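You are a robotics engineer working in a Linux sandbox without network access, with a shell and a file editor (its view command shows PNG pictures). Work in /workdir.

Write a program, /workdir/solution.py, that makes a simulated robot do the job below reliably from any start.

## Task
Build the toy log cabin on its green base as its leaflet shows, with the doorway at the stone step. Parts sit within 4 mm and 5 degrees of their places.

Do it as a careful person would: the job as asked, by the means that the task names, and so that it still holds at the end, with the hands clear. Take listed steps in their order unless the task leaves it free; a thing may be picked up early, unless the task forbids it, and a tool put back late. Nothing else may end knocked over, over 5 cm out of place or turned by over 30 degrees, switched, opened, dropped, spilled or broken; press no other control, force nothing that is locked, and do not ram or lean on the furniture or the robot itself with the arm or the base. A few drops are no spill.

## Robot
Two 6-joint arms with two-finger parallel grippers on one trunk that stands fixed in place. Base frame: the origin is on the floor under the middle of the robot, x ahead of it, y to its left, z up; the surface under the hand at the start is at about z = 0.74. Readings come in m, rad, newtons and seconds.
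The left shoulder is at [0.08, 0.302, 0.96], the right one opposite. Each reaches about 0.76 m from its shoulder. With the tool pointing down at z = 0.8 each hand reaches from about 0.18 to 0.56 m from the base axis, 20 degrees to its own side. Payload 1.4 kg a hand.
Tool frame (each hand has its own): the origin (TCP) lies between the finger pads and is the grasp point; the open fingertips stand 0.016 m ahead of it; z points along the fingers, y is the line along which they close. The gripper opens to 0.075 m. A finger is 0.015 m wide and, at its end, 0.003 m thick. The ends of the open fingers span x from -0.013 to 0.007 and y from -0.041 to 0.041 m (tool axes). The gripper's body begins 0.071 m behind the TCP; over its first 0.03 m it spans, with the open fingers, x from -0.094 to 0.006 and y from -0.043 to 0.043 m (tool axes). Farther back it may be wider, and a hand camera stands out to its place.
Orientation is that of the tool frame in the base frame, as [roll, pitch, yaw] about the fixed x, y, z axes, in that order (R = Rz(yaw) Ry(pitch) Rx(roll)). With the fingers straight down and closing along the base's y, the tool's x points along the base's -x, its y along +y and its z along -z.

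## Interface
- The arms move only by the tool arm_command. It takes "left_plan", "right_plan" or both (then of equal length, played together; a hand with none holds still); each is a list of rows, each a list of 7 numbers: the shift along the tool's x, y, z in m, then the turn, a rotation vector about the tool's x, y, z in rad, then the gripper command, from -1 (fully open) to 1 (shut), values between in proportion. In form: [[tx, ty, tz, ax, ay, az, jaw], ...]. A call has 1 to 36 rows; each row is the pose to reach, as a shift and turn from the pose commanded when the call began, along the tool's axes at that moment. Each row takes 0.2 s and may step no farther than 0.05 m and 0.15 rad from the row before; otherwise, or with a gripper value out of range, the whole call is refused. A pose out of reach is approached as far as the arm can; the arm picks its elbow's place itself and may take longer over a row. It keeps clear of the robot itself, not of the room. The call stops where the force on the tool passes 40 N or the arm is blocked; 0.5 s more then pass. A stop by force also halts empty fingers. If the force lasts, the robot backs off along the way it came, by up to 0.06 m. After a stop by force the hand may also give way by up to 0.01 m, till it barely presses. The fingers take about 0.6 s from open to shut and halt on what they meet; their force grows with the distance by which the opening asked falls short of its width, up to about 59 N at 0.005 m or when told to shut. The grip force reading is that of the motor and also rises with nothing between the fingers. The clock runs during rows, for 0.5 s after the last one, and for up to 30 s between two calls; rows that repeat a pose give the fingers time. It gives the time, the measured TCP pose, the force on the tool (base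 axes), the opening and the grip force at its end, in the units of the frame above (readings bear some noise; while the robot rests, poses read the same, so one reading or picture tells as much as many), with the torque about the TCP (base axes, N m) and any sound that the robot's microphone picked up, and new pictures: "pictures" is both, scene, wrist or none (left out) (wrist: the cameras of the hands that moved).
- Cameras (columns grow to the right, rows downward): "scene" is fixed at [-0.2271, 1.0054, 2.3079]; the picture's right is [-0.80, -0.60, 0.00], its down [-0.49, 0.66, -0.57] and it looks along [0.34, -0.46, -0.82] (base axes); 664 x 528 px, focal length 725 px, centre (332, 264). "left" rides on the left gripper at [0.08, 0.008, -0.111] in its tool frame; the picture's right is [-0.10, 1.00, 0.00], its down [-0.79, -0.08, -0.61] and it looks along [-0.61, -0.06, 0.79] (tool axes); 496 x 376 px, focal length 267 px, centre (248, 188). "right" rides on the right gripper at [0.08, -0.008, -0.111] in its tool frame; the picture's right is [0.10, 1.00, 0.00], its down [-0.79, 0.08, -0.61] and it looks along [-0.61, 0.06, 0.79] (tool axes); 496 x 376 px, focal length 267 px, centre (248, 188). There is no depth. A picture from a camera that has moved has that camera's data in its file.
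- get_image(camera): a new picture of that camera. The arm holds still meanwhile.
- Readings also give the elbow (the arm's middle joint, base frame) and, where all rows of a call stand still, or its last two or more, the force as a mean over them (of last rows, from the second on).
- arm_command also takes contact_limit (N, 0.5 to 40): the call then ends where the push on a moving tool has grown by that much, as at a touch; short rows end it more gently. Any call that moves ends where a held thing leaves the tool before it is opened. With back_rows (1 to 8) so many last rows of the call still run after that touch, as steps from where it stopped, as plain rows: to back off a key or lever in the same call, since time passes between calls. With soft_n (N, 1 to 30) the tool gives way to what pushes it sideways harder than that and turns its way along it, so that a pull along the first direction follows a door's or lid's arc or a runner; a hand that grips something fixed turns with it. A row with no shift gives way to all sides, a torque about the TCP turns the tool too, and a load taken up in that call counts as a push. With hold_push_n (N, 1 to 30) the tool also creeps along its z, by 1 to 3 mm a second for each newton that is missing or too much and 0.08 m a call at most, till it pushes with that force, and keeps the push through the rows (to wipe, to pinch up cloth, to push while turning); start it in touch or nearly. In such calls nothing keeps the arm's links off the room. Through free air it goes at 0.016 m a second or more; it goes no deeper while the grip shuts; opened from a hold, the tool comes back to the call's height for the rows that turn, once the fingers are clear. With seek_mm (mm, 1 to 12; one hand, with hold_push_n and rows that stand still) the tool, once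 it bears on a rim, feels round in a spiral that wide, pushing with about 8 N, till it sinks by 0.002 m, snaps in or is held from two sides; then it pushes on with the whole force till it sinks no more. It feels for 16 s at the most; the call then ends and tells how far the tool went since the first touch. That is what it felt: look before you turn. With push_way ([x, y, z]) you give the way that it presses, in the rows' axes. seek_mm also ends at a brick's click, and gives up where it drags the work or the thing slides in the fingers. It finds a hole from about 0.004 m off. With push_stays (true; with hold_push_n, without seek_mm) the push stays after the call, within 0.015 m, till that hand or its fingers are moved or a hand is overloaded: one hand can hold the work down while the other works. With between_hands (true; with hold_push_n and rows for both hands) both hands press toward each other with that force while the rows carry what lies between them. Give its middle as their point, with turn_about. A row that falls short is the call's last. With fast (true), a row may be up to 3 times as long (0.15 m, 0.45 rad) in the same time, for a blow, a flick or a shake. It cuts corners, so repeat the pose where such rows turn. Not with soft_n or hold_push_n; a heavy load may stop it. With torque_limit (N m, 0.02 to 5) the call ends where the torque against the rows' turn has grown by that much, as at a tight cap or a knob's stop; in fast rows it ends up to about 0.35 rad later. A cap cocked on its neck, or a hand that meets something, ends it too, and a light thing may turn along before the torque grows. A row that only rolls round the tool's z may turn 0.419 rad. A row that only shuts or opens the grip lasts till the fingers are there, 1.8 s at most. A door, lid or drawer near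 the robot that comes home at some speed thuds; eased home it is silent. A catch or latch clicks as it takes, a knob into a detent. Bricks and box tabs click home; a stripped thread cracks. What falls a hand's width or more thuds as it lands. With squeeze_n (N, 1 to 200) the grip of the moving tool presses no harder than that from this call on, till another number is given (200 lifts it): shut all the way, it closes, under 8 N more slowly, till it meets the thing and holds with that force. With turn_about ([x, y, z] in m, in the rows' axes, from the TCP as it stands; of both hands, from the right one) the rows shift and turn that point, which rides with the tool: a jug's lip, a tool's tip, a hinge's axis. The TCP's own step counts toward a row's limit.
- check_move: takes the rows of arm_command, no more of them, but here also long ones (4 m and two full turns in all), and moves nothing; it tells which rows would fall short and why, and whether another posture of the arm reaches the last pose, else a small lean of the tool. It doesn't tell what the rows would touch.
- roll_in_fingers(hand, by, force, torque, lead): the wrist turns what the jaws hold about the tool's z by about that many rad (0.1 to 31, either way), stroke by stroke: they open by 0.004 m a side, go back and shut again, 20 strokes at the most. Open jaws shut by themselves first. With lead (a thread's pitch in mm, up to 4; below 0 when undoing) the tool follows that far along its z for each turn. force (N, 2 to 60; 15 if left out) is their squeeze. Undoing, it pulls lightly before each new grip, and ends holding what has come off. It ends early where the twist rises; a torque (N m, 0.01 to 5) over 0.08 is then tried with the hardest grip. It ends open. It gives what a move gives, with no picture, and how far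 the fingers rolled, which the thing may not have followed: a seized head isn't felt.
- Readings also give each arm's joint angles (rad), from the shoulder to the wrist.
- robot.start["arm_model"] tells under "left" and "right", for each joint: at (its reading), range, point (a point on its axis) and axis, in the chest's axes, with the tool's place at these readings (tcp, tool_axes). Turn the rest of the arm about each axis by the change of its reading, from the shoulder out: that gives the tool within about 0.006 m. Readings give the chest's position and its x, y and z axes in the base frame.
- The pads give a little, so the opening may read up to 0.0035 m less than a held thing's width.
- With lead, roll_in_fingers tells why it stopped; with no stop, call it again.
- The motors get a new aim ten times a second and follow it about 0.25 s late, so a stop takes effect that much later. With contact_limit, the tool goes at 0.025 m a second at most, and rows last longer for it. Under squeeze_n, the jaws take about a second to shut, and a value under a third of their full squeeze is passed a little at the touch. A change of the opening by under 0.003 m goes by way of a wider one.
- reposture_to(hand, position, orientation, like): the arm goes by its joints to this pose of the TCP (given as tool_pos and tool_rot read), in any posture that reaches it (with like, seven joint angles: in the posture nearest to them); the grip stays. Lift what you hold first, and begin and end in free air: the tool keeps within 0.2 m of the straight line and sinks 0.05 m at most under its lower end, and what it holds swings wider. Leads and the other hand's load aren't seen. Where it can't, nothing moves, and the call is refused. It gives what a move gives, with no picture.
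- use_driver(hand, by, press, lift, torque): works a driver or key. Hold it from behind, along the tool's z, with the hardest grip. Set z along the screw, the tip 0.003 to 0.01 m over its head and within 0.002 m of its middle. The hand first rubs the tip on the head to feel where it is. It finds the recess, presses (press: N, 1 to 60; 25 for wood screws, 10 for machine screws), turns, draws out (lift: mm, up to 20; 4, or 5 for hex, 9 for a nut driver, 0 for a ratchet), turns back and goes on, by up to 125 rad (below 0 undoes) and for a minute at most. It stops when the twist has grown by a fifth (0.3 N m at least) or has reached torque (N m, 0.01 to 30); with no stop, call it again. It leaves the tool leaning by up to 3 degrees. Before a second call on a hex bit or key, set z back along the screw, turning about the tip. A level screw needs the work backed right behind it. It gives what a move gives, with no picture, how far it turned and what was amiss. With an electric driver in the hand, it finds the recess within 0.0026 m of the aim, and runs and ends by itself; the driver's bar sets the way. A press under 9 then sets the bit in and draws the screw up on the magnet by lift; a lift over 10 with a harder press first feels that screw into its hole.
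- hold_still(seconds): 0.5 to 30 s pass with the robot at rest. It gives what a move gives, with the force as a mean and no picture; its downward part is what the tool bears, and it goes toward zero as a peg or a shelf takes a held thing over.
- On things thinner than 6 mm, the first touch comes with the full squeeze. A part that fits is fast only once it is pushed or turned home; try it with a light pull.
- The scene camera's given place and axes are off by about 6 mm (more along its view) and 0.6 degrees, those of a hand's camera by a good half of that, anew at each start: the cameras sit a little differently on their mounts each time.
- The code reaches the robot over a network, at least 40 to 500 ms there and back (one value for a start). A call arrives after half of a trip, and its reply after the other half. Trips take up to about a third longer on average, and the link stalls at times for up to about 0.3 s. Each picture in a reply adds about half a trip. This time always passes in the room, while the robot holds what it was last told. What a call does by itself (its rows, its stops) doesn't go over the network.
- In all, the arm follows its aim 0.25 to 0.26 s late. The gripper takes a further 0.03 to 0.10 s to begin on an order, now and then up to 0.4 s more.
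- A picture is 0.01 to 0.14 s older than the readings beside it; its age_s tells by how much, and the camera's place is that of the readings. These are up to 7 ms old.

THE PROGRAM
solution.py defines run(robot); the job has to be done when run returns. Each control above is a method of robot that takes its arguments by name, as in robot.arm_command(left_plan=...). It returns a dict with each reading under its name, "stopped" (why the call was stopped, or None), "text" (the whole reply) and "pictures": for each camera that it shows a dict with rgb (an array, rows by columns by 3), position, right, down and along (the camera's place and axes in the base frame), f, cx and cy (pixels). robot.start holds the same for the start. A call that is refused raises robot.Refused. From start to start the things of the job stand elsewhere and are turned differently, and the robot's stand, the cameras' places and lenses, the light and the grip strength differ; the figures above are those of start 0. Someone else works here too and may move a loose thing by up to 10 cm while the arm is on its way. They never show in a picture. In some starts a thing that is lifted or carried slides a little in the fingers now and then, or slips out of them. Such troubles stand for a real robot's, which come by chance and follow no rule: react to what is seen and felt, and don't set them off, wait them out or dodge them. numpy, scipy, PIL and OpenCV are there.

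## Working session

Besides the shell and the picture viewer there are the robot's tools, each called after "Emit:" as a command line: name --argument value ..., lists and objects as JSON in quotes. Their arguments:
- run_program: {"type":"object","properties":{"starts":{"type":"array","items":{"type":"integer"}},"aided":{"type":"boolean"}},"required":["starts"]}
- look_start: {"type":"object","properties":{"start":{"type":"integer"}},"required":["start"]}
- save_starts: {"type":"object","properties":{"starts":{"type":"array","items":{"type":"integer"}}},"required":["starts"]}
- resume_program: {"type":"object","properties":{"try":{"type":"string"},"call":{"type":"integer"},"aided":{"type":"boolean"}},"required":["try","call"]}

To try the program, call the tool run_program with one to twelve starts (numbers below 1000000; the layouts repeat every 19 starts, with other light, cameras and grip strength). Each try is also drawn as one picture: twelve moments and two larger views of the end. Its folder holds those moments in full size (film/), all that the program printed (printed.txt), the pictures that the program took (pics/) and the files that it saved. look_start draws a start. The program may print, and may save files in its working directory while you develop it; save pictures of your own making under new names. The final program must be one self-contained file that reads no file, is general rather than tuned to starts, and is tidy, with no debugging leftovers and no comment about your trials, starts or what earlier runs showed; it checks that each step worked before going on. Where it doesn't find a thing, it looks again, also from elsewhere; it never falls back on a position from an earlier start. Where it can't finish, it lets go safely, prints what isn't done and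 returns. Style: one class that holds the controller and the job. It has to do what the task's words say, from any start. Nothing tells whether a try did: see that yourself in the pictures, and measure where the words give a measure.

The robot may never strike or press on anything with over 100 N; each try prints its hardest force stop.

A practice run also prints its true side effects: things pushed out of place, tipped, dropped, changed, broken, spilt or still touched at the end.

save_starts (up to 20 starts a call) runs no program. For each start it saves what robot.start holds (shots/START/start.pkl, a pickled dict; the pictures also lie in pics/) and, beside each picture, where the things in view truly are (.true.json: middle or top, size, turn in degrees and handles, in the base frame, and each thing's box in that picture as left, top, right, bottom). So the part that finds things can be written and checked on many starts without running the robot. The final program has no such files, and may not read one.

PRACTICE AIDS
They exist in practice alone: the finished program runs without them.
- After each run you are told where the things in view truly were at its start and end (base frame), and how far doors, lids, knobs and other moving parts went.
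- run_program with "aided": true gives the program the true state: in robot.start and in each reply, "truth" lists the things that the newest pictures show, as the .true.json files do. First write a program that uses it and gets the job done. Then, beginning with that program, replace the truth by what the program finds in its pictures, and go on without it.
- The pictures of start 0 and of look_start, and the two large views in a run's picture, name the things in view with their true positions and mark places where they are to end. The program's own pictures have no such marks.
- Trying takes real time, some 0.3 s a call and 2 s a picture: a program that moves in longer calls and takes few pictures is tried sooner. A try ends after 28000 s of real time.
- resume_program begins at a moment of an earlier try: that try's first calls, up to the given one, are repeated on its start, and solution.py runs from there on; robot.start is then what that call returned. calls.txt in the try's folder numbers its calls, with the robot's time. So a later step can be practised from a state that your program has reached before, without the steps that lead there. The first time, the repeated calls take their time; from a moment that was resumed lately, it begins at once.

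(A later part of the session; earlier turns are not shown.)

View /workdir/v/a.png

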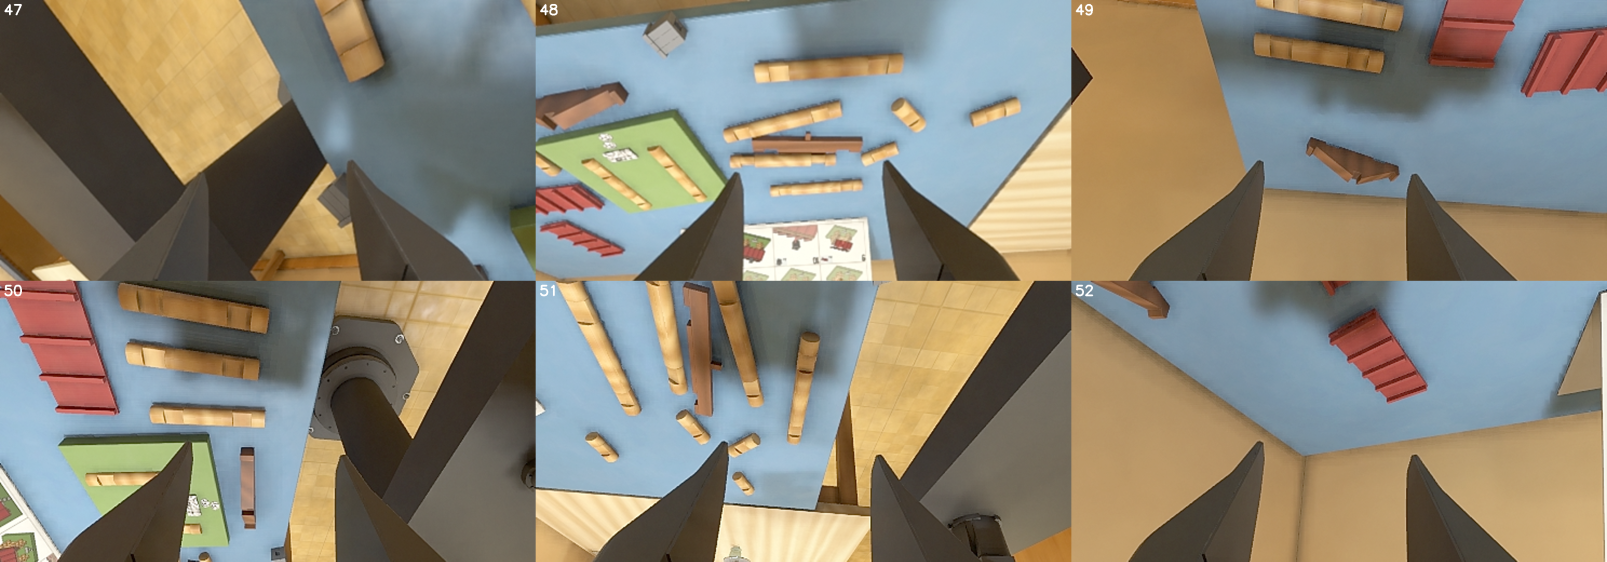

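```bash
cd /workdir && cat build.sh && cat src/extra.py && wc -l src/*.py && cat src/d_job.py src/e_class.py
```

```text
#!/bin/bash
# build.sh dev [resume-state] | final
cd /workdir
if [ "$1" = final ]; then cat src/[a-z]_*.py | grep -v '# DEV$' > solution.py
else (cat src/[a-z]_*.py src/dev.py; echo "RESUME = '$2'"; cat src/extra.py 2>/dev/null) > solution.py; fi
python3 -m py_compile solution.py && wc -l solution.py
def drop_test(self):
    self.survey()
    for kind in ('gable', 'ridge beam', 'chimney', 'gable'):
        seat = [s for s in self.seats if s.kind == kind][-1]
        for _ in range(3):
            self.search()
            parts = [p for p in self.loose() if p.kind == kind and not p.moves]
            if not parts: break
            move = self.plan(seat, parts[:1], straight=False)
            self.note('DROP', kind, move.grip.label)
            if not self.pick(move.arm, move.part, move.grip): continue
            arm, part = move.arm, move.part
            self.travel(arm, pose(0.07 * UP) @ move.spot @ move.turn @ turned('x', 40 * self.random.choice([-1, 1])) @ inv(self.local(part)), look=False)
            self.let_go(arm, None); self.set_fingers(arm, OPEN); self.forget(part); self.back_off(arm, UP, 0.04)
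            break
        for _ in range(6):
            self.search()
            fallen = [p for p in self.loose() if p.kind in FALLS]
            self.note('STATE', dict(self.missing()), [p.kind for p in fallen])
            if not fallen: break
            self.checkpoint(seat)
            move = self.plan(self.last_seat(fallen[-1]), fallen[-1:], straight=False)
            if not move: break
            self.carry_out(move)
    self.clear_hands()
Dev.run = drop_test
   249 src/a_geometry.py
   296 src/b_vision.py
   141 src/c_arms.py
   198 src/d_job.py
    91 src/dev.py
   157 src/e_class.py
    26 src/extra.py
   219 src/f_look.py
   235 src/g_move.py
    77 src/h_survey.py
   143 src/i_plan.py
   214 src/j_work.py
    71 src/z_run.py
  2117 total


# The room. The table is mapped in small square cells.

CELL = 0.005
CELL_X, CELL_Y = np.arange(TABLE_FRONT, 0.9, CELL), np.arange(-0.66, 0.66, CELL)
CELLS = np.array([(x, y, TABLE_Z) for x in CELL_X for y in CELL_Y])
IN_REACH = (np.hypot(CELLS[:, 0] - 0.06, abs(CELLS[:, 1]) - 0.28) < 0.76) & (CELLS[:, 0] > 0.17)


def level(place, height):
    """The upright pose at this height that is nearest to a given one."""
    return pose((*place[:2, 3], height), (0, 0, np.arctan2(place[1, 0], place[0, 0])))


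def levelling(place):
    """Turns a twist from the axes of a pose into those of the upright pose nearest to it."""
    return adjoint(inv(level(place, place[2, 3])) @ place)


def leaflet_place(table):
    """Finds the leaflet's front edge in a map that is above zero where the table shows."""
    table = np.sign(table).reshape(len(CELL_X), -1).astype(np.float32)
    offsets = np.stack(np.mgrid[-56:57, -56:57, :1], -1)[:, :, 0] * CELL
    guesses = []
    for yaw in range(-30, 31, 2):
        x, y, _ = np.moveaxis(offsets @ turned('z', yaw)[:3, :3], -1, 0)
        pattern = np.where((x > 0) & (abs(y) < 0.21), -1, 1) * (abs(x) < 0.03) * (abs(y) < 0.25)
        scores = cv2.filter2D(table, -1, pattern.astype(np.float32), borderType=cv2.BORDER_CONSTANT).ravel()
        scores *= (CELLS[:, 0] > 0.45) & (abs(CELLS[:, 1]) < 0.3)
        guesses.append((scores.max() / abs(pattern).sum(), pose(CELLS[scores.argmax()]) @ turned('z', yaw)))
    return max(guesses, key=lambda guess: guess[0])


# The cabin, in the steps of its leaflet. Its frame is that of the base, with the stone step at -y.

KINDS = ['long log', 'medium log', 'short log', 'gable', 'ridge beam', 'roof panel', 'chimney']


def new_stage(hover, rim, depth, capture, tolerance):
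    """A stretch of a part's way down, by its heights over the seat: where it is lined up to this tolerance,
    where it passes the rims that take in offsets up to capture (in x and in y), and where it then has to get.
    """
    return Record(hover=hover * MM, rim=np.array([*rim, 0, *rim[:1] * 3]) * MM, depth=depth * MM,
                  capture=np.array(capture) * MM, tolerance=spread(*tolerance))


def new_fit(bearings, slack, margins, *stages):
    """How a part goes into its place: the points it rests on, the slack (x, y) it has there, the height
    under which it counts as down (one for each attempt it gets), and the stages of its way down.
    """
    return dict(bearings=np.array(bearings) * MM, slack=np.array([*slack, 0.3]) * MM,
                margins=np.array(margins) * MM, stages=[new_stage(*stage) for stage in stages])


def notch_fit(bearings, slack, tolerance):
    return new_fit(bearings, slack, (2.6, 3.6, 3.6, 3.6), (8.5, (3, 3), 1.2, (1.6, 1.6), tolerance))


FITS = {
    'long log': notch_fit([(x, 0, -4.75) for x in both(55)], (0.5, 0.5), (0.7, 0.7, 2, 3, 0.8, 0.45)),
    'medium log': notch_fit([(x, 0, -4.75) for x in both(40)], (0.5, 0.5), (0.7, 0.7, 2, 3, 1, 0.6)),
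    'short log': notch_fit([(0, 0, -4.75)], (0.5, 0.5), (0.8, 0.8, 2, 3, 2, 1.5)),
    'gable': notch_fit([(x, 0, 4) for x in both(40)], (1.5, 0.5), (0.7, 0.6, 2, 1.5, 1, 0.5)),
    'ridge beam': new_fit([(x, 0, 3.8) for x in both(55)], (0, 0), [2.6] + [3.6] * 6,
                          (17.5, (3.3, 10.3), 8.2, (3, 0.8), (0.55, 0.35, 2, 1.3, 0.8, 0.25)),
                          (6.5, (3.3, 3.3), 0, (1.2, 3), (0.45, 0.8, 3, 2.5, 0.8, 0.5))),
    'roof panel': new_fit([(x, 0, 0) for x in both(55)], (0, 0), [3.4] + [4.2] * 4,
                          (15, (7, 7), 2.2, (1.4, 2), (0.6, 0.8, 2.5, 2, 0.8, 0.5))),
    'chimney': new_fit([(0, 0, 0)], (0, 0), [2.6] + [3.6] * 4,
                       (18, (12, 12), 9, (0.9, 0.9), (0.4, 0.4, 2, 2, 2, 2)),
                       (4, (1, 1), 1.5, (0.9, 0.9), (0.7, 0.7, 2, 2, 2, 2)))}
ON_TABLE = Record(**new_fit([(0, 0, 0)], (0, 0), (4, 25), (8, (0, 0), 0.8, (4, 4), (3, 3, 4, 3, 1.5, 3))))


def new_seat(step, kind, position, yaw=0, slope=0):
    """A place in the cabin. A sloping part comes down a little steeper, which makes it narrower from above."""
    return Record(step=step, kind=kind, tilt=turned('x', slope / 12), **FITS[kind],
                  place=pose(np.array(position) * MM) @ turned('z', yaw) @ turned('x', slope))


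def cabin_seats():
    seats = []
    for step, z in ((2, 32.1), (4, 51.9)):
        seats += [new_seat(step, 'long log', (0, 40, z))]
        seats += [new_seat(step, 'short log', (x, -40, z)) for x in both(55)]
        seats += [new_seat(step + 1, 'medium log', (x, 0, z + 9.9), 90) for x in both(55)]
    seats += [new_seat(6, 'long log', (0, y, 71.7)) for y in both(40)]
    seats += [new_seat(7, 'gable', (x, 0, 72.3), 90) for x in both(55)]
    seats += [new_seat(8, 'ridge beam', (0, 0, 107.5))]
    seats += [new_seat(9, 'roof panel', (0, side * 37.1, 104.5), 0, -side * 30) for side in both(1)]
    return seats + [new_seat(10, 'chimney', (0, 0, 129.5))]


SEATS = cabin_seats()

# How far a seated part may shift when it is let go or knocked, and when a part above it is pushed.
KNOCK, JOLT = spread(1.2, 1.2, 2, 2, 1.5, 1.5), spread(0.4, 0.5, 0.05, 0.3, 0.05, 0.25)

# Grips. For each hold: its middle (x, y), the height of the fingertips, the hand's yaw in the
# part's frame, the width between the pads, and how much less good it is than the best. A fallen
# part is stood up by its first hold, as the hand leans over; a gable by fingers spread in its slot.

OPEN = 0.075
SQUEEZE = 30
LEANS = (-30, -20, -10, 0, 10, 20, 30, 40, 45, 50, 55, 59)
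HOLDS = {
    'long log': [(x, 0, -7.3, 0, 21, cost) for x, cost in ((-12, 0), (-30, 0.5), (15, 1.5), (-70, 4), (70, 5))],
    'medium log': [(x, 0, -7.3, 0, 21, cost) for x, cost in ((-3, 0), (-18, 0.3), (15, 1), (-57, 4), (57, 5))],
    'short log': [(0, 0, -7.3, 90, 54, 0), (-20, 0, -7.3, 0, 21, 1), (0, 0, -7.3, 0, 21, 1),
                  (20, 0, -7.3, 0, 21, 1.5)],
    'gable': [(-14, 0, 18, 0, 17.8, 0), (-32, 0, 12, 0, 17.8, 0.5), (15, 0, 18, 0, 17.8, 1.5),
              (-10, 0, 34, 0, 17.8, 2), (-65, 0, 5, 0, 17.8, 4), (60, 0, 5, 0, 17.8, 5)],
    'ridge beam': [(-14, 0, 5, 0, 12, 0), (-30, 0, 5, 0, 12, 0.5), (15, 0, 5, 0, 12, 1.5),
                   (0, 0, 22.5, 90, 6.5, 4), (-72, 0, 4, 0, 12, 4), (-74, 0, 12, 0, 12, 5)],
    'roof panel': [(0, 0, 5, 90, 5.4, 0), (0, -15, 5, 90, 5.4, 0.7), (0, -26, 5, 90, 5.4, 3),
                   *[(x, y, 5, 90, 5.4, (abs(x) - y) / 20) for x in (-76, -38, 38, 76) for y in (0, -26)],
                   (-20, 0, -3.5, 0, 66.5, 2), (-55, 0, -3.5, 0, 66.5, 3)],
    'chimney': [(0, 0, 17, 0, 26, 0), (0, 0, 21, 0, 26, 2), (-6, 0, 21, 0, 26, 8)],
    'fallen gable': [(0, 25.3, -7, 90, 6, 0), (-2, 0, -6, 0, 49.4, 0), (2, 0, -6, 180, 49.4, 0)],
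    'fallen ridge beam': [(0, 22.2, -4.5, 90, 6.5, 0), (20, 0, -4, 0, 21.7, 0), (-20, 0, -4, 180, 21.7, 0)],
    'fallen chimney': [(0, 11, -7, 90, 26, 0), (0, 0, -5, 0, 30.5, 0), (0, 0, -5, 180, 30.5, 0)]}


def way_out(hands):
    """The steepest way up between the planes of a hand's pads."""
    across = hands[..., :3, 1]
    return unit(UP - across * across[..., 2:])


@lru_cache
def grips_for(kind):
    """All ways to hold a part, as poses of the tool in the part's frame.

    The hand may lean, or roll round a log. It may also enter askew or rolled, so that the closing
    fingers swing or tip the part into line. Such grips, those at an end and those with much lean
    leave more doubt of how the part lies over its seat.
    """
    grips, height, steepest = [], SHAPES[kind].high[2] / MM, 40 if kind == 'roof panel' else 25
    for x, y, tips, yaw, width, cost in HOLDS[kind]:
        middle, rise = np.array([x, y, 0]) * MM, height - tips
        rounded = kind.endswith('log') and yaw == 0
        rolls = (8, 16, 24) if rounded else (16,) if abs(x) > 50 and width < 30 and yaw == 0 else ()
        slants = [(0, askew) for askew in (0, -30, -15, 15, 30)] + [(side * roll, 0) for roll in rolls for side in both(1)]
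        rights = kind in FALLS and yaw == 90
        inside = rights and kind.endswith('gable')
        for lean, (roll, askew) in product(LEANS[:2], slants[:1]) if rights else product(LEANS, slants):
            tip = 0 if rounded else roll
            span = width / np.cos(askew * DEG) + (2.6 * rise + 12) * np.tan(abs(askew) * DEG) + abs(tip)
            if span > 68:
                continue
            opening = 0 if inside else min(OPEN, round((span + 16 - abs(roll) * 0.35) / 2) * 2 * MM)
            tool = hand_pose((0, 0, 0), yaw, lean, roll)
            tool[:3, 3] = middle - carry(tool, np.array([[-1, 0, 10]]) * MM)[0]
            balls = hand_balls(opening)
            lowest = carry(tool, balls[balls[:, 3] == 0, :3])[:, 2].min()
            tool[:3, 3] += way_out(tool) * ((tips - abs(roll) / 20) * MM - lowest) / way_out(tool)[2]
            entry = pose(middle) @ turned('z', askew) @ pose(-middle) @ tool
            grips.append(Record(tool=turned('x', -tip) @ tool, entry=entry, rise=rise * MM, width=width * MM,
                                opening=opening, shut=0.012 * inside, rounded=rounded, rights=rights,
                                swings=bool(askew or tip),
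                                doubt=(max(lean - steepest, 0) / 10) ** 2 + 6 * (abs(x) > 50) + 4 * bool(askew or tip),
                                label=(x, y, yaw, lean, roll, askew),  # DEV
                                cost=cost + ((lean - 5) / 28) ** 2 + (roll / 10) ** 2 + abs(askew + tip) / 5))
    return grips


def grip_values(kind, name):
    return np.array([getattr(grip, name) for grip in grips_for(kind)])


def holds(grip, width, leeway=0):
    """Whether the fingers stand as far apart as they should in a grip."""
    return max(grip.width / 2, grip.width - 0.005) - leeway < width < grip.width + 0.003 + leeway


def stood_up(kind, spots):
    """The poses from which a fallen part, when let go on these spots, tips upright."""
    solid, tipped = SHAPES[kind], turned('x', -12) @ inv(FALLS[kind])
    return spots @ pose((solid.low[2] - carry(tipped, solid.corners)[:, 2].min()) * UP) @ tipped


def next_aim(misses, stages, sight):
    """The offset from a seat that suits most of the errors of sight which the misses so far leave possible."""
    def fits(offset, capture):
        return (1 / (1 + np.exp(np.minimum(abs(offset - errors) - capture, 0.01) / (0.25 * MM)))).prod(-1)

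    errors = np.stack(np.mgrid[-12:13, -12:13], -1).reshape(-1, 2) * 0.25 * MM
    capture = np.min([stage.capture for stage in stages], 0)
    doubt = np.diag(capture / 2) ** 2 + np.outer(sight, sight) * (1.2 * MM) ** 2
    odds = np.exp(-(errors @ inv(doubt) * errors).sum(1) / 2)
    for offset, stage in misses:
        odds *= 1 - 0.9 * fits(offset, stage.capture)
    return errors[(fits(errors[:, None], capture) @ odds).argmax()]


def cheapest_of(moves):
    return min((move for move in moves if np.isfinite(move.cost)), key=lambda move: move.cost, default=None)


class GiveUp(Exception):
    """The job cannot be carried on."""


class Slipped(Exception):
    """A part has left the fingers."""


class CabinBuilder:
    """What is known of the arms and the parts, the means to move and look, and the job itself."""

    def __init__(self, robot):
        self.robot = robot
        self.mean, self.cov = np.zeros(0), np.zeros((0, 0))
        self.arms = [self.new_arm('left', 1), self.new_arm('right', -1)]
        self.base, self.parts, self.seats = None, [], SEATS
        self.interest, self.table = 1.0 * IN_REACH, np.zeros(len(CELLS))
        self.fixtures = [(SHAPES['robot'], np.eye(4)), (SHAPES['unseen'], pose((0.5, 0, TABLE_Z)))]
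        self.sides = np.array([-0.44, 0.56])
        self.setbacks, self.lost, self.searched = Counter(), set(), False
        self.random = np.random.default_rng(0)

    # The filter. A frame hangs on its parent by an anchor pose and a small, uncertain twist.

    def new_slot(self, sigma):
        slot = slice(len(self.mean), len(self.mean) + len(sigma))
        self.mean, self.cov = np.pad(self.mean, (0, len(sigma))), np.pad(self.cov, (0, len(sigma)))
        self.cov[slot, slot] = np.diag(sigma ** 2)
        return slot

    def new_frame(self, parent, anchor, sigma, **more):
        return Record(parent=parent, anchor=anchor, slot=self.new_slot(sigma), **more)

    def new_arm(self, name, side):
        start = self.robot.start
        chain = arm_chain(start, name)
        angles = joint_readings(chain, start, name)
        arm = Record(name=name, side=side, chain=chain, angles=angles, command=angles,
                     lag=np.zeros(6), push=np.zeros((2, 6)), opening=OPEN, width=start[name + '_width'],
                     held=None, parked=False, views=None, cast=colour_cast(start['pictures'][name]),
                     parent=self.new_frame(None, np.eye(4), spread(6, 6, 6, 0.4, 0.4, 0.4)),
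                     slot=self.new_slot(ARM_ERRORS))
        arm.hand = self.new_frame(arm, np.eye(4), spread(1.5, 1.5, 1.5, 0.5, 0.5, 0.5), kind='hand')
        arm.camera = self.new_frame(arm.hand, camera_mount(side), spread(2.5, 2.5, 4.5, 0.35, 0.35, 0.35))
        return arm

    def errors(self, arm, angles, lag):
        """What has to be added to an arm's joint readings, and the terms that make it up."""
        terms = error_terms(arm.chain, angles, lag)
        return terms @ self.mean[arm.slot] - PLAY * lag, terms

    def true_angles(self, arm):
        return arm.angles + self.errors(arm, arm.angles, arm.lag)[0]

    def local(self, frame):
        return moved(frame.anchor, self.mean[frame.slot])

    def locate(self, frame):
        """A frame's pose in the room, and how its twist depends on the filter's state."""
        if frame is None:
            return np.eye(4), np.zeros((6, len(self.mean)))
        if hasattr(frame, 'chain'):
            errors, terms = self.errors(frame, frame.angles, frame.lag)
            local, twists, _ = forward(frame.chain, frame.angles + errors)
            own = twists @ terms
        else:
            local, own = self.local(frame), np.eye(6)
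        place, effect = self.locate(frame.parent)
        effect = adjoint(inv(local)) @ effect
        effect[:, frame.slot] += own
        return place @ local, effect

    def place(self, frame):
        return self.locate(frame)[0]

    def relate(self, viewer, frames):
        """The poses of frames as seen from another, and how their twists depend on the state."""
        origin, by_viewer = self.locate(viewer)
        places, effects = zip(*map(self.locate, frames))
        places = inv(origin) @ np.array(places)
        return places, np.vstack([effect - adjoint(inv(place)) @ by_viewer
                                  for place, effect in zip(places, effects)])

    def loosen(self, frame, sigma):
        self.cov[frame.slot, frame.slot] += np.diag(sigma ** 2)

    def reset(self, frame, parent, anchor, sigma):
        frame.parent, frame.anchor = parent, anchor
        self.mean[frame.slot] = self.cov[frame.slot] = self.cov[:, frame.slot] = 0
        self.loosen(frame, sigma)

    def hand_over(self, frame, parent):
        """Hangs a frame on another parent and keeps all that is known of it."""
        places, effect = self.relate(parent, [frame])
        change = np.eye(len(self.mean))
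        change[frame.slot] = effect
        frame.parent, frame.anchor = parent, places[0]
        self.mean[frame.slot] = 0
        self.cov = change @ self.cov @ change.T

    def gain(self, effect, information):
        return self.cov @ effect.T @ inv(np.eye(len(effect)) + information @ effect @ self.cov @ effect.T)

    def cov_after(self, effect, information):
        gain = self.gain(effect, information)
        kept = np.eye(len(self.mean)) - gain @ information @ effect
        cov = kept @ self.cov @ kept.T + gain @ information @ gain.T
        return (cov + cov.T) / 2

    def assume(self, viewer, frame, place, sigma):
        """Takes in that a frame has this pose as seen from another."""
        (seen,), effect = self.relate(viewer, [frame])
        information = np.diag(sigma ** -2)
        self.mean = self.mean + self.gain(effect, information) @ information @ twist_to(seen, place)
        self.cov = self.cov_after(effect, information)

    # Looking.

    def match(self, view, arm, bodies, trust, reaches, prior):
        """Fits the state to a picture's edges. Gives each body's support and edges found, and the covariance."""
        solids = [body.solid for body in bodies]
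        places, effect = self.relate(arm.camera, bodies)
        for reach in reaches:
            edges = visible_edges(view, solids, places)
            start = edge_motion(view, edges, places)[0]
            offsets, clear = find_edges(view, edges, start, reach)
            for _ in range(3):
                pixels, slopes = edge_motion(view, edges, places)
                miss = offsets - ((pixels - start) * edges.normals).sum(1)
                weight = clear * trust[edges.body] * (edges.coloured | (reach < 5))
                weight = weight / (1 + (2 * miss / reach) ** 2) ** 2
                weight /= (1 + np.bincount(edges.body, weight)[edges.body] / 60) * (reach / 2) ** 2
                information, pull = normal_equations(edges, slopes, miss, weight, len(bodies))
                gain = self.gain(effect, information)
                self.mean = prior + gain @ (pull + information @ effect @ (self.mean - prior))
                places, effect = self.relate(arm.camera, bodies)
        found = (clear > 0) & (abs(miss) < 1.3)
        self.shown = Record(edges=edges, pixels=pixels, miss=miss, clear=clear, found=found)  # DEV
        return Record(support=np.array([support(edges, slopes, found, i) for i in range(len(bodies))]),
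                      found=np.bincount(edges.body, found, len(bodies)), cov=self.cov_after(effect, information))

    def outline(self, view, arm, body):
        return silhouette(view, body.solid, inv(self.place(arm.camera)) @ self.place(body))

    def view_from(self, arm, picture):
        """A picture made ready for use. The robot's trunk and the hand hide some of it."""
        view, arm.hand.solid = make_view(picture, arm.cast), hand_shape(round(arm.width, 4))
        view.blocked = behind_robot(view, self.place(arm.camera))
        view.hidden = grown(view.blocked | self.outline(view, arm, arm.hand), 4)
        view.hidden[250:] = True
        return view

    def fit_fingers(self, arm, picture):
        view = self.view_from(arm, picture)
        self.cov = self.match(view, arm, [arm.hand], np.ones(1), (24, 16, 10, 6, 3, 2), self.mean).cov
```

```bash
cd /workdir && cat src/i_plan.py src/z_run.py
```

```text
    # Planning.

    def rate(self, arm, part, places, obstacles, among, picking=False):
        """The cost of some of the grips on a part, at each of these places and in each of its turns."""
        tools, entries, rises, openings, swings = (
            grip_values(part.kind, name) for name in ('tool', 'entry', 'rise', 'opening', 'swings'))
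        places = (places[:, None] @ part.solid.symmetries)[:, :, None]
        costs = np.zeros((*places.shape[:2], len(tools))) + np.where(among, 0, np.inf)
        if picking:
            chosen = np.isfinite(costs) & swings
            swung = carry_balls((places @ entries @ inv(tools))[chosen], part_balls(part.solid))
            costs[chosen] = np.where(room_between(swung, obstacles + self.fixtures).min(1) > 0, 0, np.inf)
            tools = entries
        low, leeway = places @ tools, 0.4 if picking else 0.22
        for hands in (low, pose(way_out(low) * (rises[:, None] + 0.01)) @ low):
            angles, chosen = np.zeros((*costs.shape, 6)), np.isfinite(costs)
            angles[chosen], reached = self.solve(arm, hands[chosen])
            costs[chosen] += np.where(reached, (np.maximum(0.9 - angles[chosen, 2], 0) / leeway) ** 2, np.inf)
            for opening in np.unique(openings[np.isfinite(costs).any((0, 1))]):
                chosen = np.isfinite(costs) & (openings == opening)
                room = self.room(arm, angles[chosen], opening, obstacles, loaded=False)
                costs[chosen] += np.where(room > MM, (np.maximum(0.006 - room, 0) / 0.003) ** 2, np.inf)
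        chosen = np.isfinite(costs)
        costs[chosen] += 2 * (room_between(carry_balls(hands[chosen], SIGHT), self.fixtures).min(1) < 0)
        return costs

    def rate_pick(self, arm, part, among, seat=None):
        """The cost of the grips on a part where it lies, now or when a seat's turn has come."""
        costs = self.rate(arm, part, self.place(part)[None], self.obstacles(part, seat), among, picking=True)[0]
        return costs + grip_values(part.kind, 'cost') + part.failures[arm]

    def rate_put(self, arm, part, seat, among):
        goal = self.place(self.base) @ seat.place
        costs = self.rate(arm, part, goal[None], self.obstacles(part, seat), among)[0]
        return costs + grip_values(part.kind, 'doubt') + 2 * self.setbacks[seat, arm]

    def best_move(self, arm, part, here, there, **target):
        """The cheapest way to take a part to a seat or a spot, given the costs of the grips at both ends."""
        costs = here[:, None] + there
        first, second, index = np.unravel_index(costs.argmin(), costs.shape)
        turn, grip = part.solid.symmetries[first], Record(**vars(grips_for(part.kind)[index]))
        grip.tool, grip.entry = turn @ grip.tool, turn @ grip.entry
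        choice = np.full(here.shape, False)
        choice[first, index] = True
        return Record(cost=costs.min(), arm=arm, part=part, grip=grip, choice=choice,
                      turn=part.solid.symmetries[second] @ inv(turn), **target)

    def free_spots(self, part):
        """Places on the table, in reach of an arm, where a part has room all round."""
        x, y, yaw = np.array(list(product(np.arange(0.27, 0.6, 0.04), np.arange(-0.4, 0.45, 0.04),
                                          range(0, 180, 30)))).T
        spots = pose(np.c_[x, y, 0 * x + TABLE_Z - part.solid.low[2]]) @ turned('z', yaw)
        balls = carry_balls(spots, part_balls(part.solid))
        room = room_between(balls, self.obstacles(part) + self.fixtures).min(1)
        cells = ((balls[..., :2] - CELLS[0, :2]) / CELL).round().astype(int)
        free = grown(self.table.reshape(len(CELL_X), -1) >= 0, -4)[cells[..., 0], cells[..., 1]].all(1)
        chosen = np.flatnonzero(free & (room > 0.012) & (np.hypot(x - 0.06, abs(y) - 0.3) < 0.52))
        return spots[self.random.permutation(chosen)[:150]]

    def relays(self, part, seat, picks):
        """Moves that set a part down on a free spot; their cost includes the way on to its seat.

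        A fallen part is stood up there, or else laid so that it can be.
        """
        def cheapest(costs):
            return np.isfinite(costs.min(0)) & (costs.min(0) <= np.sort(costs.min(0))[9])

        spots, rights, onward, moves = self.free_spots(part), grip_values(part.kind, 'rights'), [], []
        for arm in self.arms:
            puts = grip_values(part.kind, 'cost') + (np.where([rights], 8, np.inf) if rights.any() else
                                                     self.rate_put(arm, part, seat, ~grip_values(part.kind, 'swings')))
            costs = self.rate(arm, part, spots, self.obstacles(part, seat), cheapest(puts))
            onward.append((costs + puts.min(0)).min((1, 2)))
        ends = [(spots, ~rights, np.min(onward, 0))]
        ends += [(stood_up(part.kind, spots), rights, np.zeros(len(spots)))] if rights.any() else []
        for (arm, here), (places, among, rests) in product(picks.items(), ends):
            costs = self.rate(arm, part, places, self.obstacles(part), cheapest(np.where(among, here, np.inf)))
            for spot, there, rest in zip(places, costs, rests):
                detour = 3 + 2 * norm((spot - self.place(part))[:2, 3]) + min(rest, 40)
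                moves.append(self.best_move(arm, part, here, there + detour, seat=None, spot=spot))
        return moves

    def plan(self, seat, parts, straight=True):
        """The best move toward a seat: straight there if that is allowed, or first to a spot."""
        moves = []
        for limit in (4, np.inf):
            among = grip_values(parts[0].kind, 'cost') < limit
            picks = {part: {arm: self.rate_pick(arm, part, among) for arm in self.arms} for part in parts}
            for arm in self.arms if straight else ():
                puts = self.rate_put(arm, parts[0], seat, among)
                moves += [self.best_move(arm, part, picks[part][arm], puts, seat=seat) for part in parts]
            if any(move.cost < 7 for move in moves):
                break
        else:
            part = min(parts, key=lambda part: np.min(list(picks[part].values())))
            moves += self.relays(part, seat, picks[part])
        return cheapest_of(moves)

    def last_seat(self, part):
        return [seat for seat in self.seats if part.kind.endswith(seat.kind)][-1]

    def is_endangered(self, part):
        """Whether the growing cabin will make a loose part much harder to pick up than it is now."""
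        def ease(limit, seat=None):
            return min(self.rate_pick(arm, part, grip_values(part.kind, 'cost') < limit, seat).min()
                       for arm in self.arms)

        part.handy = part.handy or part.moves > 0 or ease(3, self.last_seat(part)) < 5
        return not part.handy and ease(np.inf, self.last_seat(part)) > ease(np.inf) + 4

    def next_move(self, seat):
        """What to do for an open seat: clear it, see to parts that are fallen or will be walled in, or fill it."""
        for part in sorted((part for part in self.parts if part.seat), key=lambda part: -part.seat.step):
            if part.seat.step > seat.step:
                return self.plan(part.seat, [part], straight=False)
        for part in self.loose():
            if part.kind in FALLS or (part.kind != seat.kind and self.is_endangered(part)):
                move = self.plan(self.last_seat(part), [part], straight=False)
                if move:
                    return move
        parts = [part for part in self.parts if part.seat is seat] or self.loose(seat.kind)
        upright = [part for part in parts if part.kind not in FALLS]
        move = self.plan(seat, upright) if upright else None
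        balls = np.array([carry_balls(self.place(part), part_balls(part.solid)) for part in parts])
        gaps = {part: room_between(balls, [(part.solid, self.place(part))]).min()
                for part in self.loose() if part not in parts}
        for part in sorted(gaps, key=gaps.get):
            if move is None and gaps[part] < 0.04:
                move = self.plan(self.last_seat(part), [part], straight=False)
        return move

    def seat_place(self, seat):
        """A seat's pose on the base, shifted with the parts that it rests on."""
        points, shifts = carry(seat.place, seat.bearings), np.zeros(seat.bearings.shape)
        for below in self.parts:
            if below.seat and below.seat.step < seat.step:
                inside = np.max([depth_in(hull, carry(inv(below.due), points)) for hull in below.solid.hulls], 0)
                shifts[inside > -MM] = (carry(self.local(below) @ inv(below.due), points) - points)[inside > -MM]
        shifts -= np.clip(shifts, -seat.slack, seat.slack)
        span = points[-1] - points[0]
        yaw = np.cross(span, shifts[-1] - shifts[0])[2] / (span @ span + 1e-9)
        return pose(points.mean(0) + shifts.mean(0), yaw * UP) @ pose(-points.mean(0)) @ seat.place

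    # The job.

    def open_seats(self):
        return [seat for seat in self.seats if not any(part.seat is seat and part.seated for part in self.parts)]

    def carry_out(self, move):
        arm, part, seat = move.arm, move.part, move.seat
        self.note('plan', part.kind, arm.name, round(move.cost, 1), self.place(part)[:2, 3], move.grip.label, 'seat %d' % self.seats.index(seat) if seat else move.spot[:2, 3])  # DEV
        try:
            if not self.pick(arm, part, move.grip):
                part.failures[arm] += 2 * move.choice
            elif not self.put(move):
                self.set_aside(move)
                self.setbacks[seat, arm] += 1
                below = [other for other in self.parts if other.seat and seat and other.seat.step == seat.step - 1]
                self.doubt(below)
                self.inspect(arm, below)
            elif seat:
                self.inspect(arm, self.neighbours(seat), 1 + self.ends_step(seat))
        except Slipped:
            self.note('SLIPPED')  # DEV
            self.let_go(arm, None)
            self.forget(part)
            self.back_off(arm, UP, 0.04)

    def build(self):
        tries = Counter()
        while self.open_seats():
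            seat = self.open_seats()[0]
            self.checkpoint(seat)  # DEV
            tries[seat] += 1
            if tries[seat] > 16:
                raise GiveUp(f'a {seat.kind} could not be seated')
            if not self.searched:
                self.search()
            known = self.loose(seat.kind) or any(part.seat is seat for part in self.parts)
            move = self.next_move(seat) if known else None
            if move:
                self.carry_out(move)
            else:
                tries[seat] += 4
                for part in self.loose(seat.kind):
                    self.forget(part)
                self.rouse(1)

    def clear_hands(self):
        """Lowers what a hand still holds till it rests, lets go, and takes both hands away."""
        for arm in self.arms:
            if arm.held:
                with suppress(Slipped):
                    self.press(arm, arm.held, self.place(arm.held)[2, 3] - 0.02)
                self.let_go(arm, None)
                self.back_off(arm, UP, 0.05)
        for arm in sorted(self.arms, key=lambda arm: arm.parked):
            self.park(arm)

    def run(self):
        try:
            if self.base is not None:  # DEV
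                self.survey = lambda: None  # DEV
            self.survey()
            self.build()
        except (GiveUp, self.robot.Refused) as reason:
            print(f'Not finished: {reason}. Not in place:', ', '.join(seat.kind for seat in self.open_seats()))
        with suppress(GiveUp, self.robot.Refused):
            self.clear_hands()


def run(robot):
    CabinBuilder(robot).run()
```

```bash
cd /workdir && cat src/j_work.py src/dev.py
```

```text
    # Handling the parts.

    def pick(self, arm, part, grip):
        """Grips a part and lifts it. Gives up if the part is not as it was seen before."""
        def above(height):
            return lambda: pose(way_out(self.place(part) @ grip.entry) * height) @ self.place(part) @ grip.entry

        def in_place():
            return part in self.parts and part.support > 0.3 and self.has_room(arm, above(0)(), part)

        arm.opening, part.support, part.expected = grip.opening, 0, 0.7
        if not self.travel(arm, above(grip.rise + 0.015)(), focus=part):
            return False
        rough = np.diag(1 / spread(7, 4, 7, 3, 3, 3))
        if not (in_place() and self.steer(arm, arm.hand, above(grip.rise + 0.013), rough, part) < 1.8 and in_place()):
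            return False
        fine = np.diag(1 / spread(2.5, 2, 1.5, 2, 2.5, 2))
        self.settle(arm, arm.hand, above(0)(), fine, 5)
        if self.misfit(arm.hand, above(0)(), fine) > 2:
            return False
        self.hand_over(part, arm.hand)
        arm.held, part.seat, part.seated, part.grip = part, None, False, grip
        self.set_fingers(arm, grip.shut)
        self.note('gripped', round(arm.width / MM, 1), 'of', grip.width / MM)  # DEV
        if not holds(grip, arm.width):
            self.let_go(arm, None)
            self.back_off(arm, way_out(self.place(arm.hand)), grip.rise + 0.015, part)
            return False

        # The pads square the part up; along them it stays as it was seen, and there it may slide.
        across = abs(grip.tool[:2, 1]).argmax()
        part.sliding = np.array([across == 1, across == 0, True, across == 0 or grip.rounded, across == 1, False])
        part.play = np.where(part.sliding, spread(1, 1, 0.6, 1.2, 1, 1), spread(0.4, 0.4, 0.4, 0.6, 0.6, 0.6))
        seen = twist_to(inv(grip.entry), self.local(part))
        self.reset(part, arm.hand, moved(inv(grip.tool), seen * part.sliding), part.play)
        part.expected = 0.7
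        self.back_off(arm, self.place(part)[:3, 2], 0.035, part)
        return True

    def back_off(self, arm, way, distance, focus=None):
        hands = pose(np.outer((0.3, 1), way * distance)) @ self.place(arm.hand)
        self.drive(arm, self.solve(arm, hands)[0], 2 * CREEP, focus=focus)

    def let_go(self, arm, parent):
        part, arm.held = arm.held, None
        self.hand_over(part, parent)
        part.expected = 0.7
        self.set_fingers(arm, min(part.grip.opening, part.grip.width + 0.012))

    def press(self, arm, part, height):
        """Lowers a held part by the shoulder alone, a little firmer each time, till it is this low."""
        for firmness in (0.001, 0.003, 0.005):
            place = self.place(part)
            if place[2, 3] > height:
                rise = place[2, :3] @ self.joint_twists(arm, part)[:3, 1]
                turn = SHOULDER * (height - firmness - place[2, 3]) / rise
                self.drive(arm, [self.true_angles(arm) + turn], CREEP, look=False, free=False)

    def look_after_push(self, arm):
        self.loosen(self.base, spread(0.3, 0.3, 0, 0, 0, 0.1))
        for part in self.parts:
            self.loosen(part, JOLT * (part.parent is self.base))
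        self.relax(arm, focus=arm.held)

    def lower(self, arm, part, goal, stages):
        """Lines a held part up so that the shoulder's arc leads it past each rim, and lowers it.

        Gives how far beside its goal the part was headed in the last stage that it came to, and that stage;
        or nothing if it could not be lined up.
        """
        def lined_up():
            return moved(goal(), inv(upright) @ (arc * (stage.hover - stage.rim)))

        def height():
            return (self.place(part) - goal())[2, 3]

        upright = levelling(goal())
        for stage in [stage for stage in stages[:-1] if height() > stage.rim.max() - MM] + stages[-1:]:
            arc = upright @ self.joint_twists(arm, part)[:, 1]
            arc /= arc[2]
            sheared = (np.eye(6) - np.outer(arc - np.eye(6)[2], np.eye(6)[2])) @ upright
            if self.steer(arm, part, lined_up, sheared / stage.tolerance[:, None], part) > 4:
                self.note('BLOCKED')  # DEV
                return None
            offset = (sheared @ twist_to(lined_up(), self.place(part)))[:2]
            self.press(arm, part, goal()[2, 3] + stage.depth)
            self.look_after_push(arm)
            self.note('lower', offset / MM, twist_to(goal(), self.place(part)) / UNIT, round(part.support, 2))  # DEV
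            if height() > stage.depth + MM:
                break
        return offset, stage

    def centre(self, move):
        """Shifts a held part that is down, and with it the parts below, toward the middle of their slack.

        The second gable follows the first, as the ridge beam has to span both.
        """
        arm, part, seat = move.arm, move.part, move.seat
        twins = [other for other in self.parts if other.kind == part.kind == 'gable' and other.seat]
        shift = np.clip(sum((self.local(twin) - twin.due)[0, 3] for twin in twins), -MM, MM)
        due = pose((shift, 0, 0)) @ seat.place @ move.turn
        tolerance = np.maximum(seat.stages[0].tolerance * [0, 0, 0, 2, 2, 2],
                               spread(1.2, 0.55 if part.kind == 'gable' else 1.2, 1, 0, 0, 1))
        for _ in range(3):
            place, upright = self.place(part), levelling(self.place(part))
            miss = upright @ twist_to(place, self.place(self.base) @ due) * [1, 1, 0, 0, 0, 1]
            goal, gauge = moved(place, inv(upright) @ miss), upright / tolerance[:, None]
            self.note('centre', miss / UNIT)  # DEV
            if self.misfit(part, goal, gauge) < 1 or not self.nudge(arm, part, goal, gauge, 0.25):
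                break
            self.look_after_push(arm)

    def put(self, move):
        """Sets a held part into its seat, or down on a spot of the table. Lets go once it is down."""
        def goal():
            return (self.place(self.base) @ self.seat_place(seat) @ seat.tilt if seat else move.spot) @ move.turn

        arm, part, seat = move.arm, move.part, move.seat
        fit, aside, misses = seat or ON_TABLE, np.zeros(3), []
        hover = pose((fit.stages[0].hover + 0.018) * UP) @ goal()
        if not self.travel(arm, hover @ inv(self.local(part)), focus=part):
            return False
        for attempt, margin in enumerate(fit.margins):
            in_sight = not seat or (part.support > 0.15 and not self.base.lost)
            lowered = in_sight and self.lower(arm, part, lambda: goal() @ pose(aside), fit.stages)
            if not lowered:
                break
            gaps = carry(self.place(part), fit.bearings) - carry(goal(), fit.bearings)
            if gaps[:, 2].max() < margin and (not seat or abs(gaps).max() < 0.005):
                if seat:
                    self.centre(move)
                self.release(move, goal())
                return True
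            offset, stage = lowered
            held, camera = (inv(level(goal(), 0)) @ [self.place(part), self.place(arm.camera)])[:, :3, 3]
            misses.append((aside[:2] + offset, stage))
            aside[:2] = next_aim(misses, fit.stages, unit(held - camera)[:2])
            self.note('aim', fit.stages.index(stage), misses[-1][0] / MM, aside[:2] / MM)  # DEV
            stage = stage if attempt % 3 < 2 else fit.stages[0]
            self.back_off(arm, UP, max(goal()[2, 3] + stage.hover + MM - held[2], 0.003), part)
        return False

    def release(self, move, goal):
        """Opens the fingers, draws them back, and sees where the part has come to rest."""
        arm, part, seat = move.arm, move.part, move.seat
        self.let_go(arm, self.base if seat else None)
        part.moves, part.failures = part.moves + 1, defaultdict(float)
        if seat:
            part.seat, part.due = seat, seat.place @ move.turn
            rest = self.seat_place(seat) @ move.turn
            slid = np.clip(twist_to(rest, self.local(part)), -KNOCK, KNOCK) * [1, 1, 0, 0, 0, 1]
            self.reset(part, self.base, moved(rest, slid), np.zeros(6))
            self.doubt(self.neighbours(seat))
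        elif part.grip.rights:
            self.forget(part)
        else:
            self.reset(part, None, level(self.place(part), goal[2, 3]), spread(2, 2, 0.2, 1, 0.2, 2))
        self.back_off(arm, way_out(self.place(arm.hand)), part.grip.rise + 0.012, part)

    def set_aside(self, move):
        """Frees the hand of a part that would not go down where it was meant to."""
        for _ in range(3):
            picks = {move.arm: np.where(move.choice, 0, np.inf)}
            aside = cheapest_of(self.relays(move.part, move.seat or self.last_seat(move.part), picks))
            if aside and self.put(aside):
                return
        raise GiveUp(f'a {move.part.kind} could not be set down')

    # Checking the cabin.

    def ends_step(self, seat):
        return seat is [other for other in self.seats if other.step == seat.step][-1]

    def neighbours(self, seat):
        """The parts to check once a seat is filled: its step's when that is whole, at the end the roof's too."""
        step = [other for other in self.seats if other.step == seat.step and self.ends_step(seat)]
        return [part for part in self.parts if part.seat in (self.seats[-3:] if seat is self.seats[-1] else [seat, *step])]

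    def doubt(self, parts):
        for part in parts:
            self.loosen(part, KNOCK)
            part.support = 0

    def is_seated(self, part):
        """Whether a part lies in its seat. If so, the filter is told that it lies flat there."""
        seat = part.seat
        rest = self.seat_place(seat) @ inv(seat.place) @ part.due
        heights = (carry(inv(rest) @ self.local(part), seat.bearings) - seat.bearings)[:, 2]
        miss = twist_to(part.due, self.local(part))
        self.note('seated', part.kind, miss / UNIT, heights / MM, round(part.support, 2))  # DEV
        if heights.max() > 0.0027 or norm(miss[:3]) > 0.0037 or norm(miss[3:]) > 4.5 * DEG:
            return False
        self.assume(self.base, part, rest, spread(5, 5, 0.3, 0.7, 0.3 if len(heights) > 1 else 1, 5))
        return True

    def inspect(self, arm, parts, sides=1):
        """Looks at parts till each has shown well in its seat from so many sides, or twice out of it."""
        verdicts = {part: [True] * bool(part.support > 0.5 and self.is_seated(part)) for part in parts}
        across = self.place(arm.hand)[:2, 1]
        facing = np.arctan2(-across[0], across[1]) * arm.side / DEG
        for part, yaw in product(parts, sorted((-60, 10, -110), key=lambda yaw: abs(yaw - facing) < 35)):
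            unsure = [each for each in parts if sum(verdicts[each]) < sides and verdicts[each].count(False) < 2]
            if part in unsure:
                self.doubt(unsure)
                part.expected = 0.7
                self.look_at(arm, self.place(part)[:3, 3], yaw, 10, 0.2, part)
                for each in unsure:
                    if each.support > (0.4 if each is part else 0.6):
                        verdicts[each].append(self.is_seated(each))
        for part in parts:
            part.seated = verdicts[part][-1:] == [True]
            if not verdicts[part]:
                self.forget(part)


# ---- development hooks ----
import io, os, pickle, time, traceback, types
UNIT = spread(1, 1, 1, 1, 1, 1)
np.set_printoptions(precision=1, suppress=True, linewidth=200)


def draw(rgb, s, k=2):
    im = cv2.resize(rgb[..., ::-1].astype(np.uint8), None, fx=k, fy=k, interpolation=cv2.INTER_CUBIC)
    for p, f, c in zip(s.pixels, s.found, s.edges.coloured):
        cv2.circle(im, tuple(((p * k - .5) * 8).astype(int).tolist()), 6, ((0, 255, 0) if c else (255, 255, 0)) if f else ((0, 0, 255) if c else (255, 0, 255)), -1, cv2.LINE_AA, 3)
    return im


class Saver(pickle.Pickler):
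    def persistent_id(self, o):
        if o is Record: return ('R',)
        if isinstance(o, Record):
            for k, v in SHAPES.items():
                if o is v: return ('S', k)
            for i, v in enumerate(SEATS):
                if o is v: return ('T', i)


class Loader(pickle.Unpickler):
    def persistent_load(self, p):
        return {'R': lambda: Record, 'S': lambda: SHAPES[p[1]], 'T': lambda: SEATS[p[1]], 'B': lambda: SHAPES['robot'], 'U': lambda: SHAPES['unseen']}[p[0]]()


class Spy:
    def __init__(s, robot): s.r, s.start, s.Refused, s.calls, s.last, s.log = robot, robot.start, robot.Refused, 0, robot.start, []
    def __getattr__(s, name):
        def call(**kw):
            r = getattr(s.r, name)(**kw); s.calls += 1
            if name != 'check_move': s.last = r
            s.log.append((s.calls, name, kw, {k: v for k, v in r.items() if k not in ('pictures',)}))
            return r
        return call


class Dev(CabinBuilder):
    n = 0; lines = None; saving = True; quiet = True
    def note(self, *a):
        def f(x):
            if isinstance(x, list) and x and isinstance(x[0], tuple): return ' '.join('%s:%s%s' % (y[0][:3], y[1], '/%s' % y[2] if y[2] > .03 else '') for y in x)
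            if isinstance(x, np.ndarray) and x.shape == (2,): return str(x.round(3).tolist())
            return str(x)
        line = 'c%d p%d ' % (getattr(self.robot, 'calls', 0), self.n) + ' '.join(map(f, a))
        if self.lines is not None: self.lines.append(line)
        if self.saving: open('live.txt', 'a').write(line + '\n')
        if not self.quiet: print(line)
    def state(self):
        return {k: (v.astype(np.float32) if k in ('table', 'interest') else v) for k, v in vars(self).items() if k not in ('robot', 'shown', 'first', 'last_view', 'lines', 'quiet', 'saving', 'survey')}
    def dump(self, name, *more):
        with open(name, 'wb') as f: Saver(f).dump((self.state(), *more))
    def checkpoint(self, seat):
        if self.saving: self.dump('st/seat%02d_c%d.pkl' % (self.seats.index(seat), self.robot.calls))
    def match(self, *a):
        r = super().match(*a)
        if getattr(self, 'first', None) is None: self.first = self.shown
        return r
    def observe(self, arm, picture, focus=None):
        self.n += 1; self.first = None
        if self.saving:
            p = dict(picture); p['rgb'] = cv2.imencode('.png', p['rgb'])[1]
            self.dump('st/%03d.pkl' % self.n, arm, p, focus)
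        before = self.place(arm.hand); t = time.process_time()
        super().observe(arm, picture, focus)
        self.note('seen', arm.name, '%.1fs' % (time.process_time() - t), twist_to(before, self.place(arm.hand)) / UNIT, *(['held', twist_to(arm.held.anchor, self.local(arm.held)) / UNIT] if arm.held else []))
        if self.saving and self.first is not None: cv2.imwrite('st/%03d.jpg' % self.n, draw(picture['rgb'], self.first)[:560])


def restore(path, robot=None):
    with open(path, 'rb') as f: state, *more = Loader(f).load()
    b = Dev.__new__(Dev); vars(b).update(state); b.robot = robot
    return b, *more


def run(robot):
    os.makedirs('st', exist_ok=True)
    spy = Spy(robot); pickle.dump({k: v for k, v in robot.start.items() if k != 'pictures'}, open('start.pkl', 'wb'))
    if RESUME:
        b = restore(RESUME, spy)[0]; spy.calls = int(RESUME.split('_c')[-1][:-4])
    else: b = Dev(spy)
    b.lines = []; t = time.time()
    try: b.run()
    except Exception: print(traceback.format_exc()[-1500:])
    finally:
        open('log.txt', 'w').write('\n'.join(b.lines) + '\n'); b.dump('end.pkl'); pickle.dump(spy.log, open('calls.pkl', 'wb'))
        print('pictures', b.n, 'calls', spy.calls, 'clock', spy.last['clock'], 'real', round(time.time() - t), 'parts', len(b.parts))
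```

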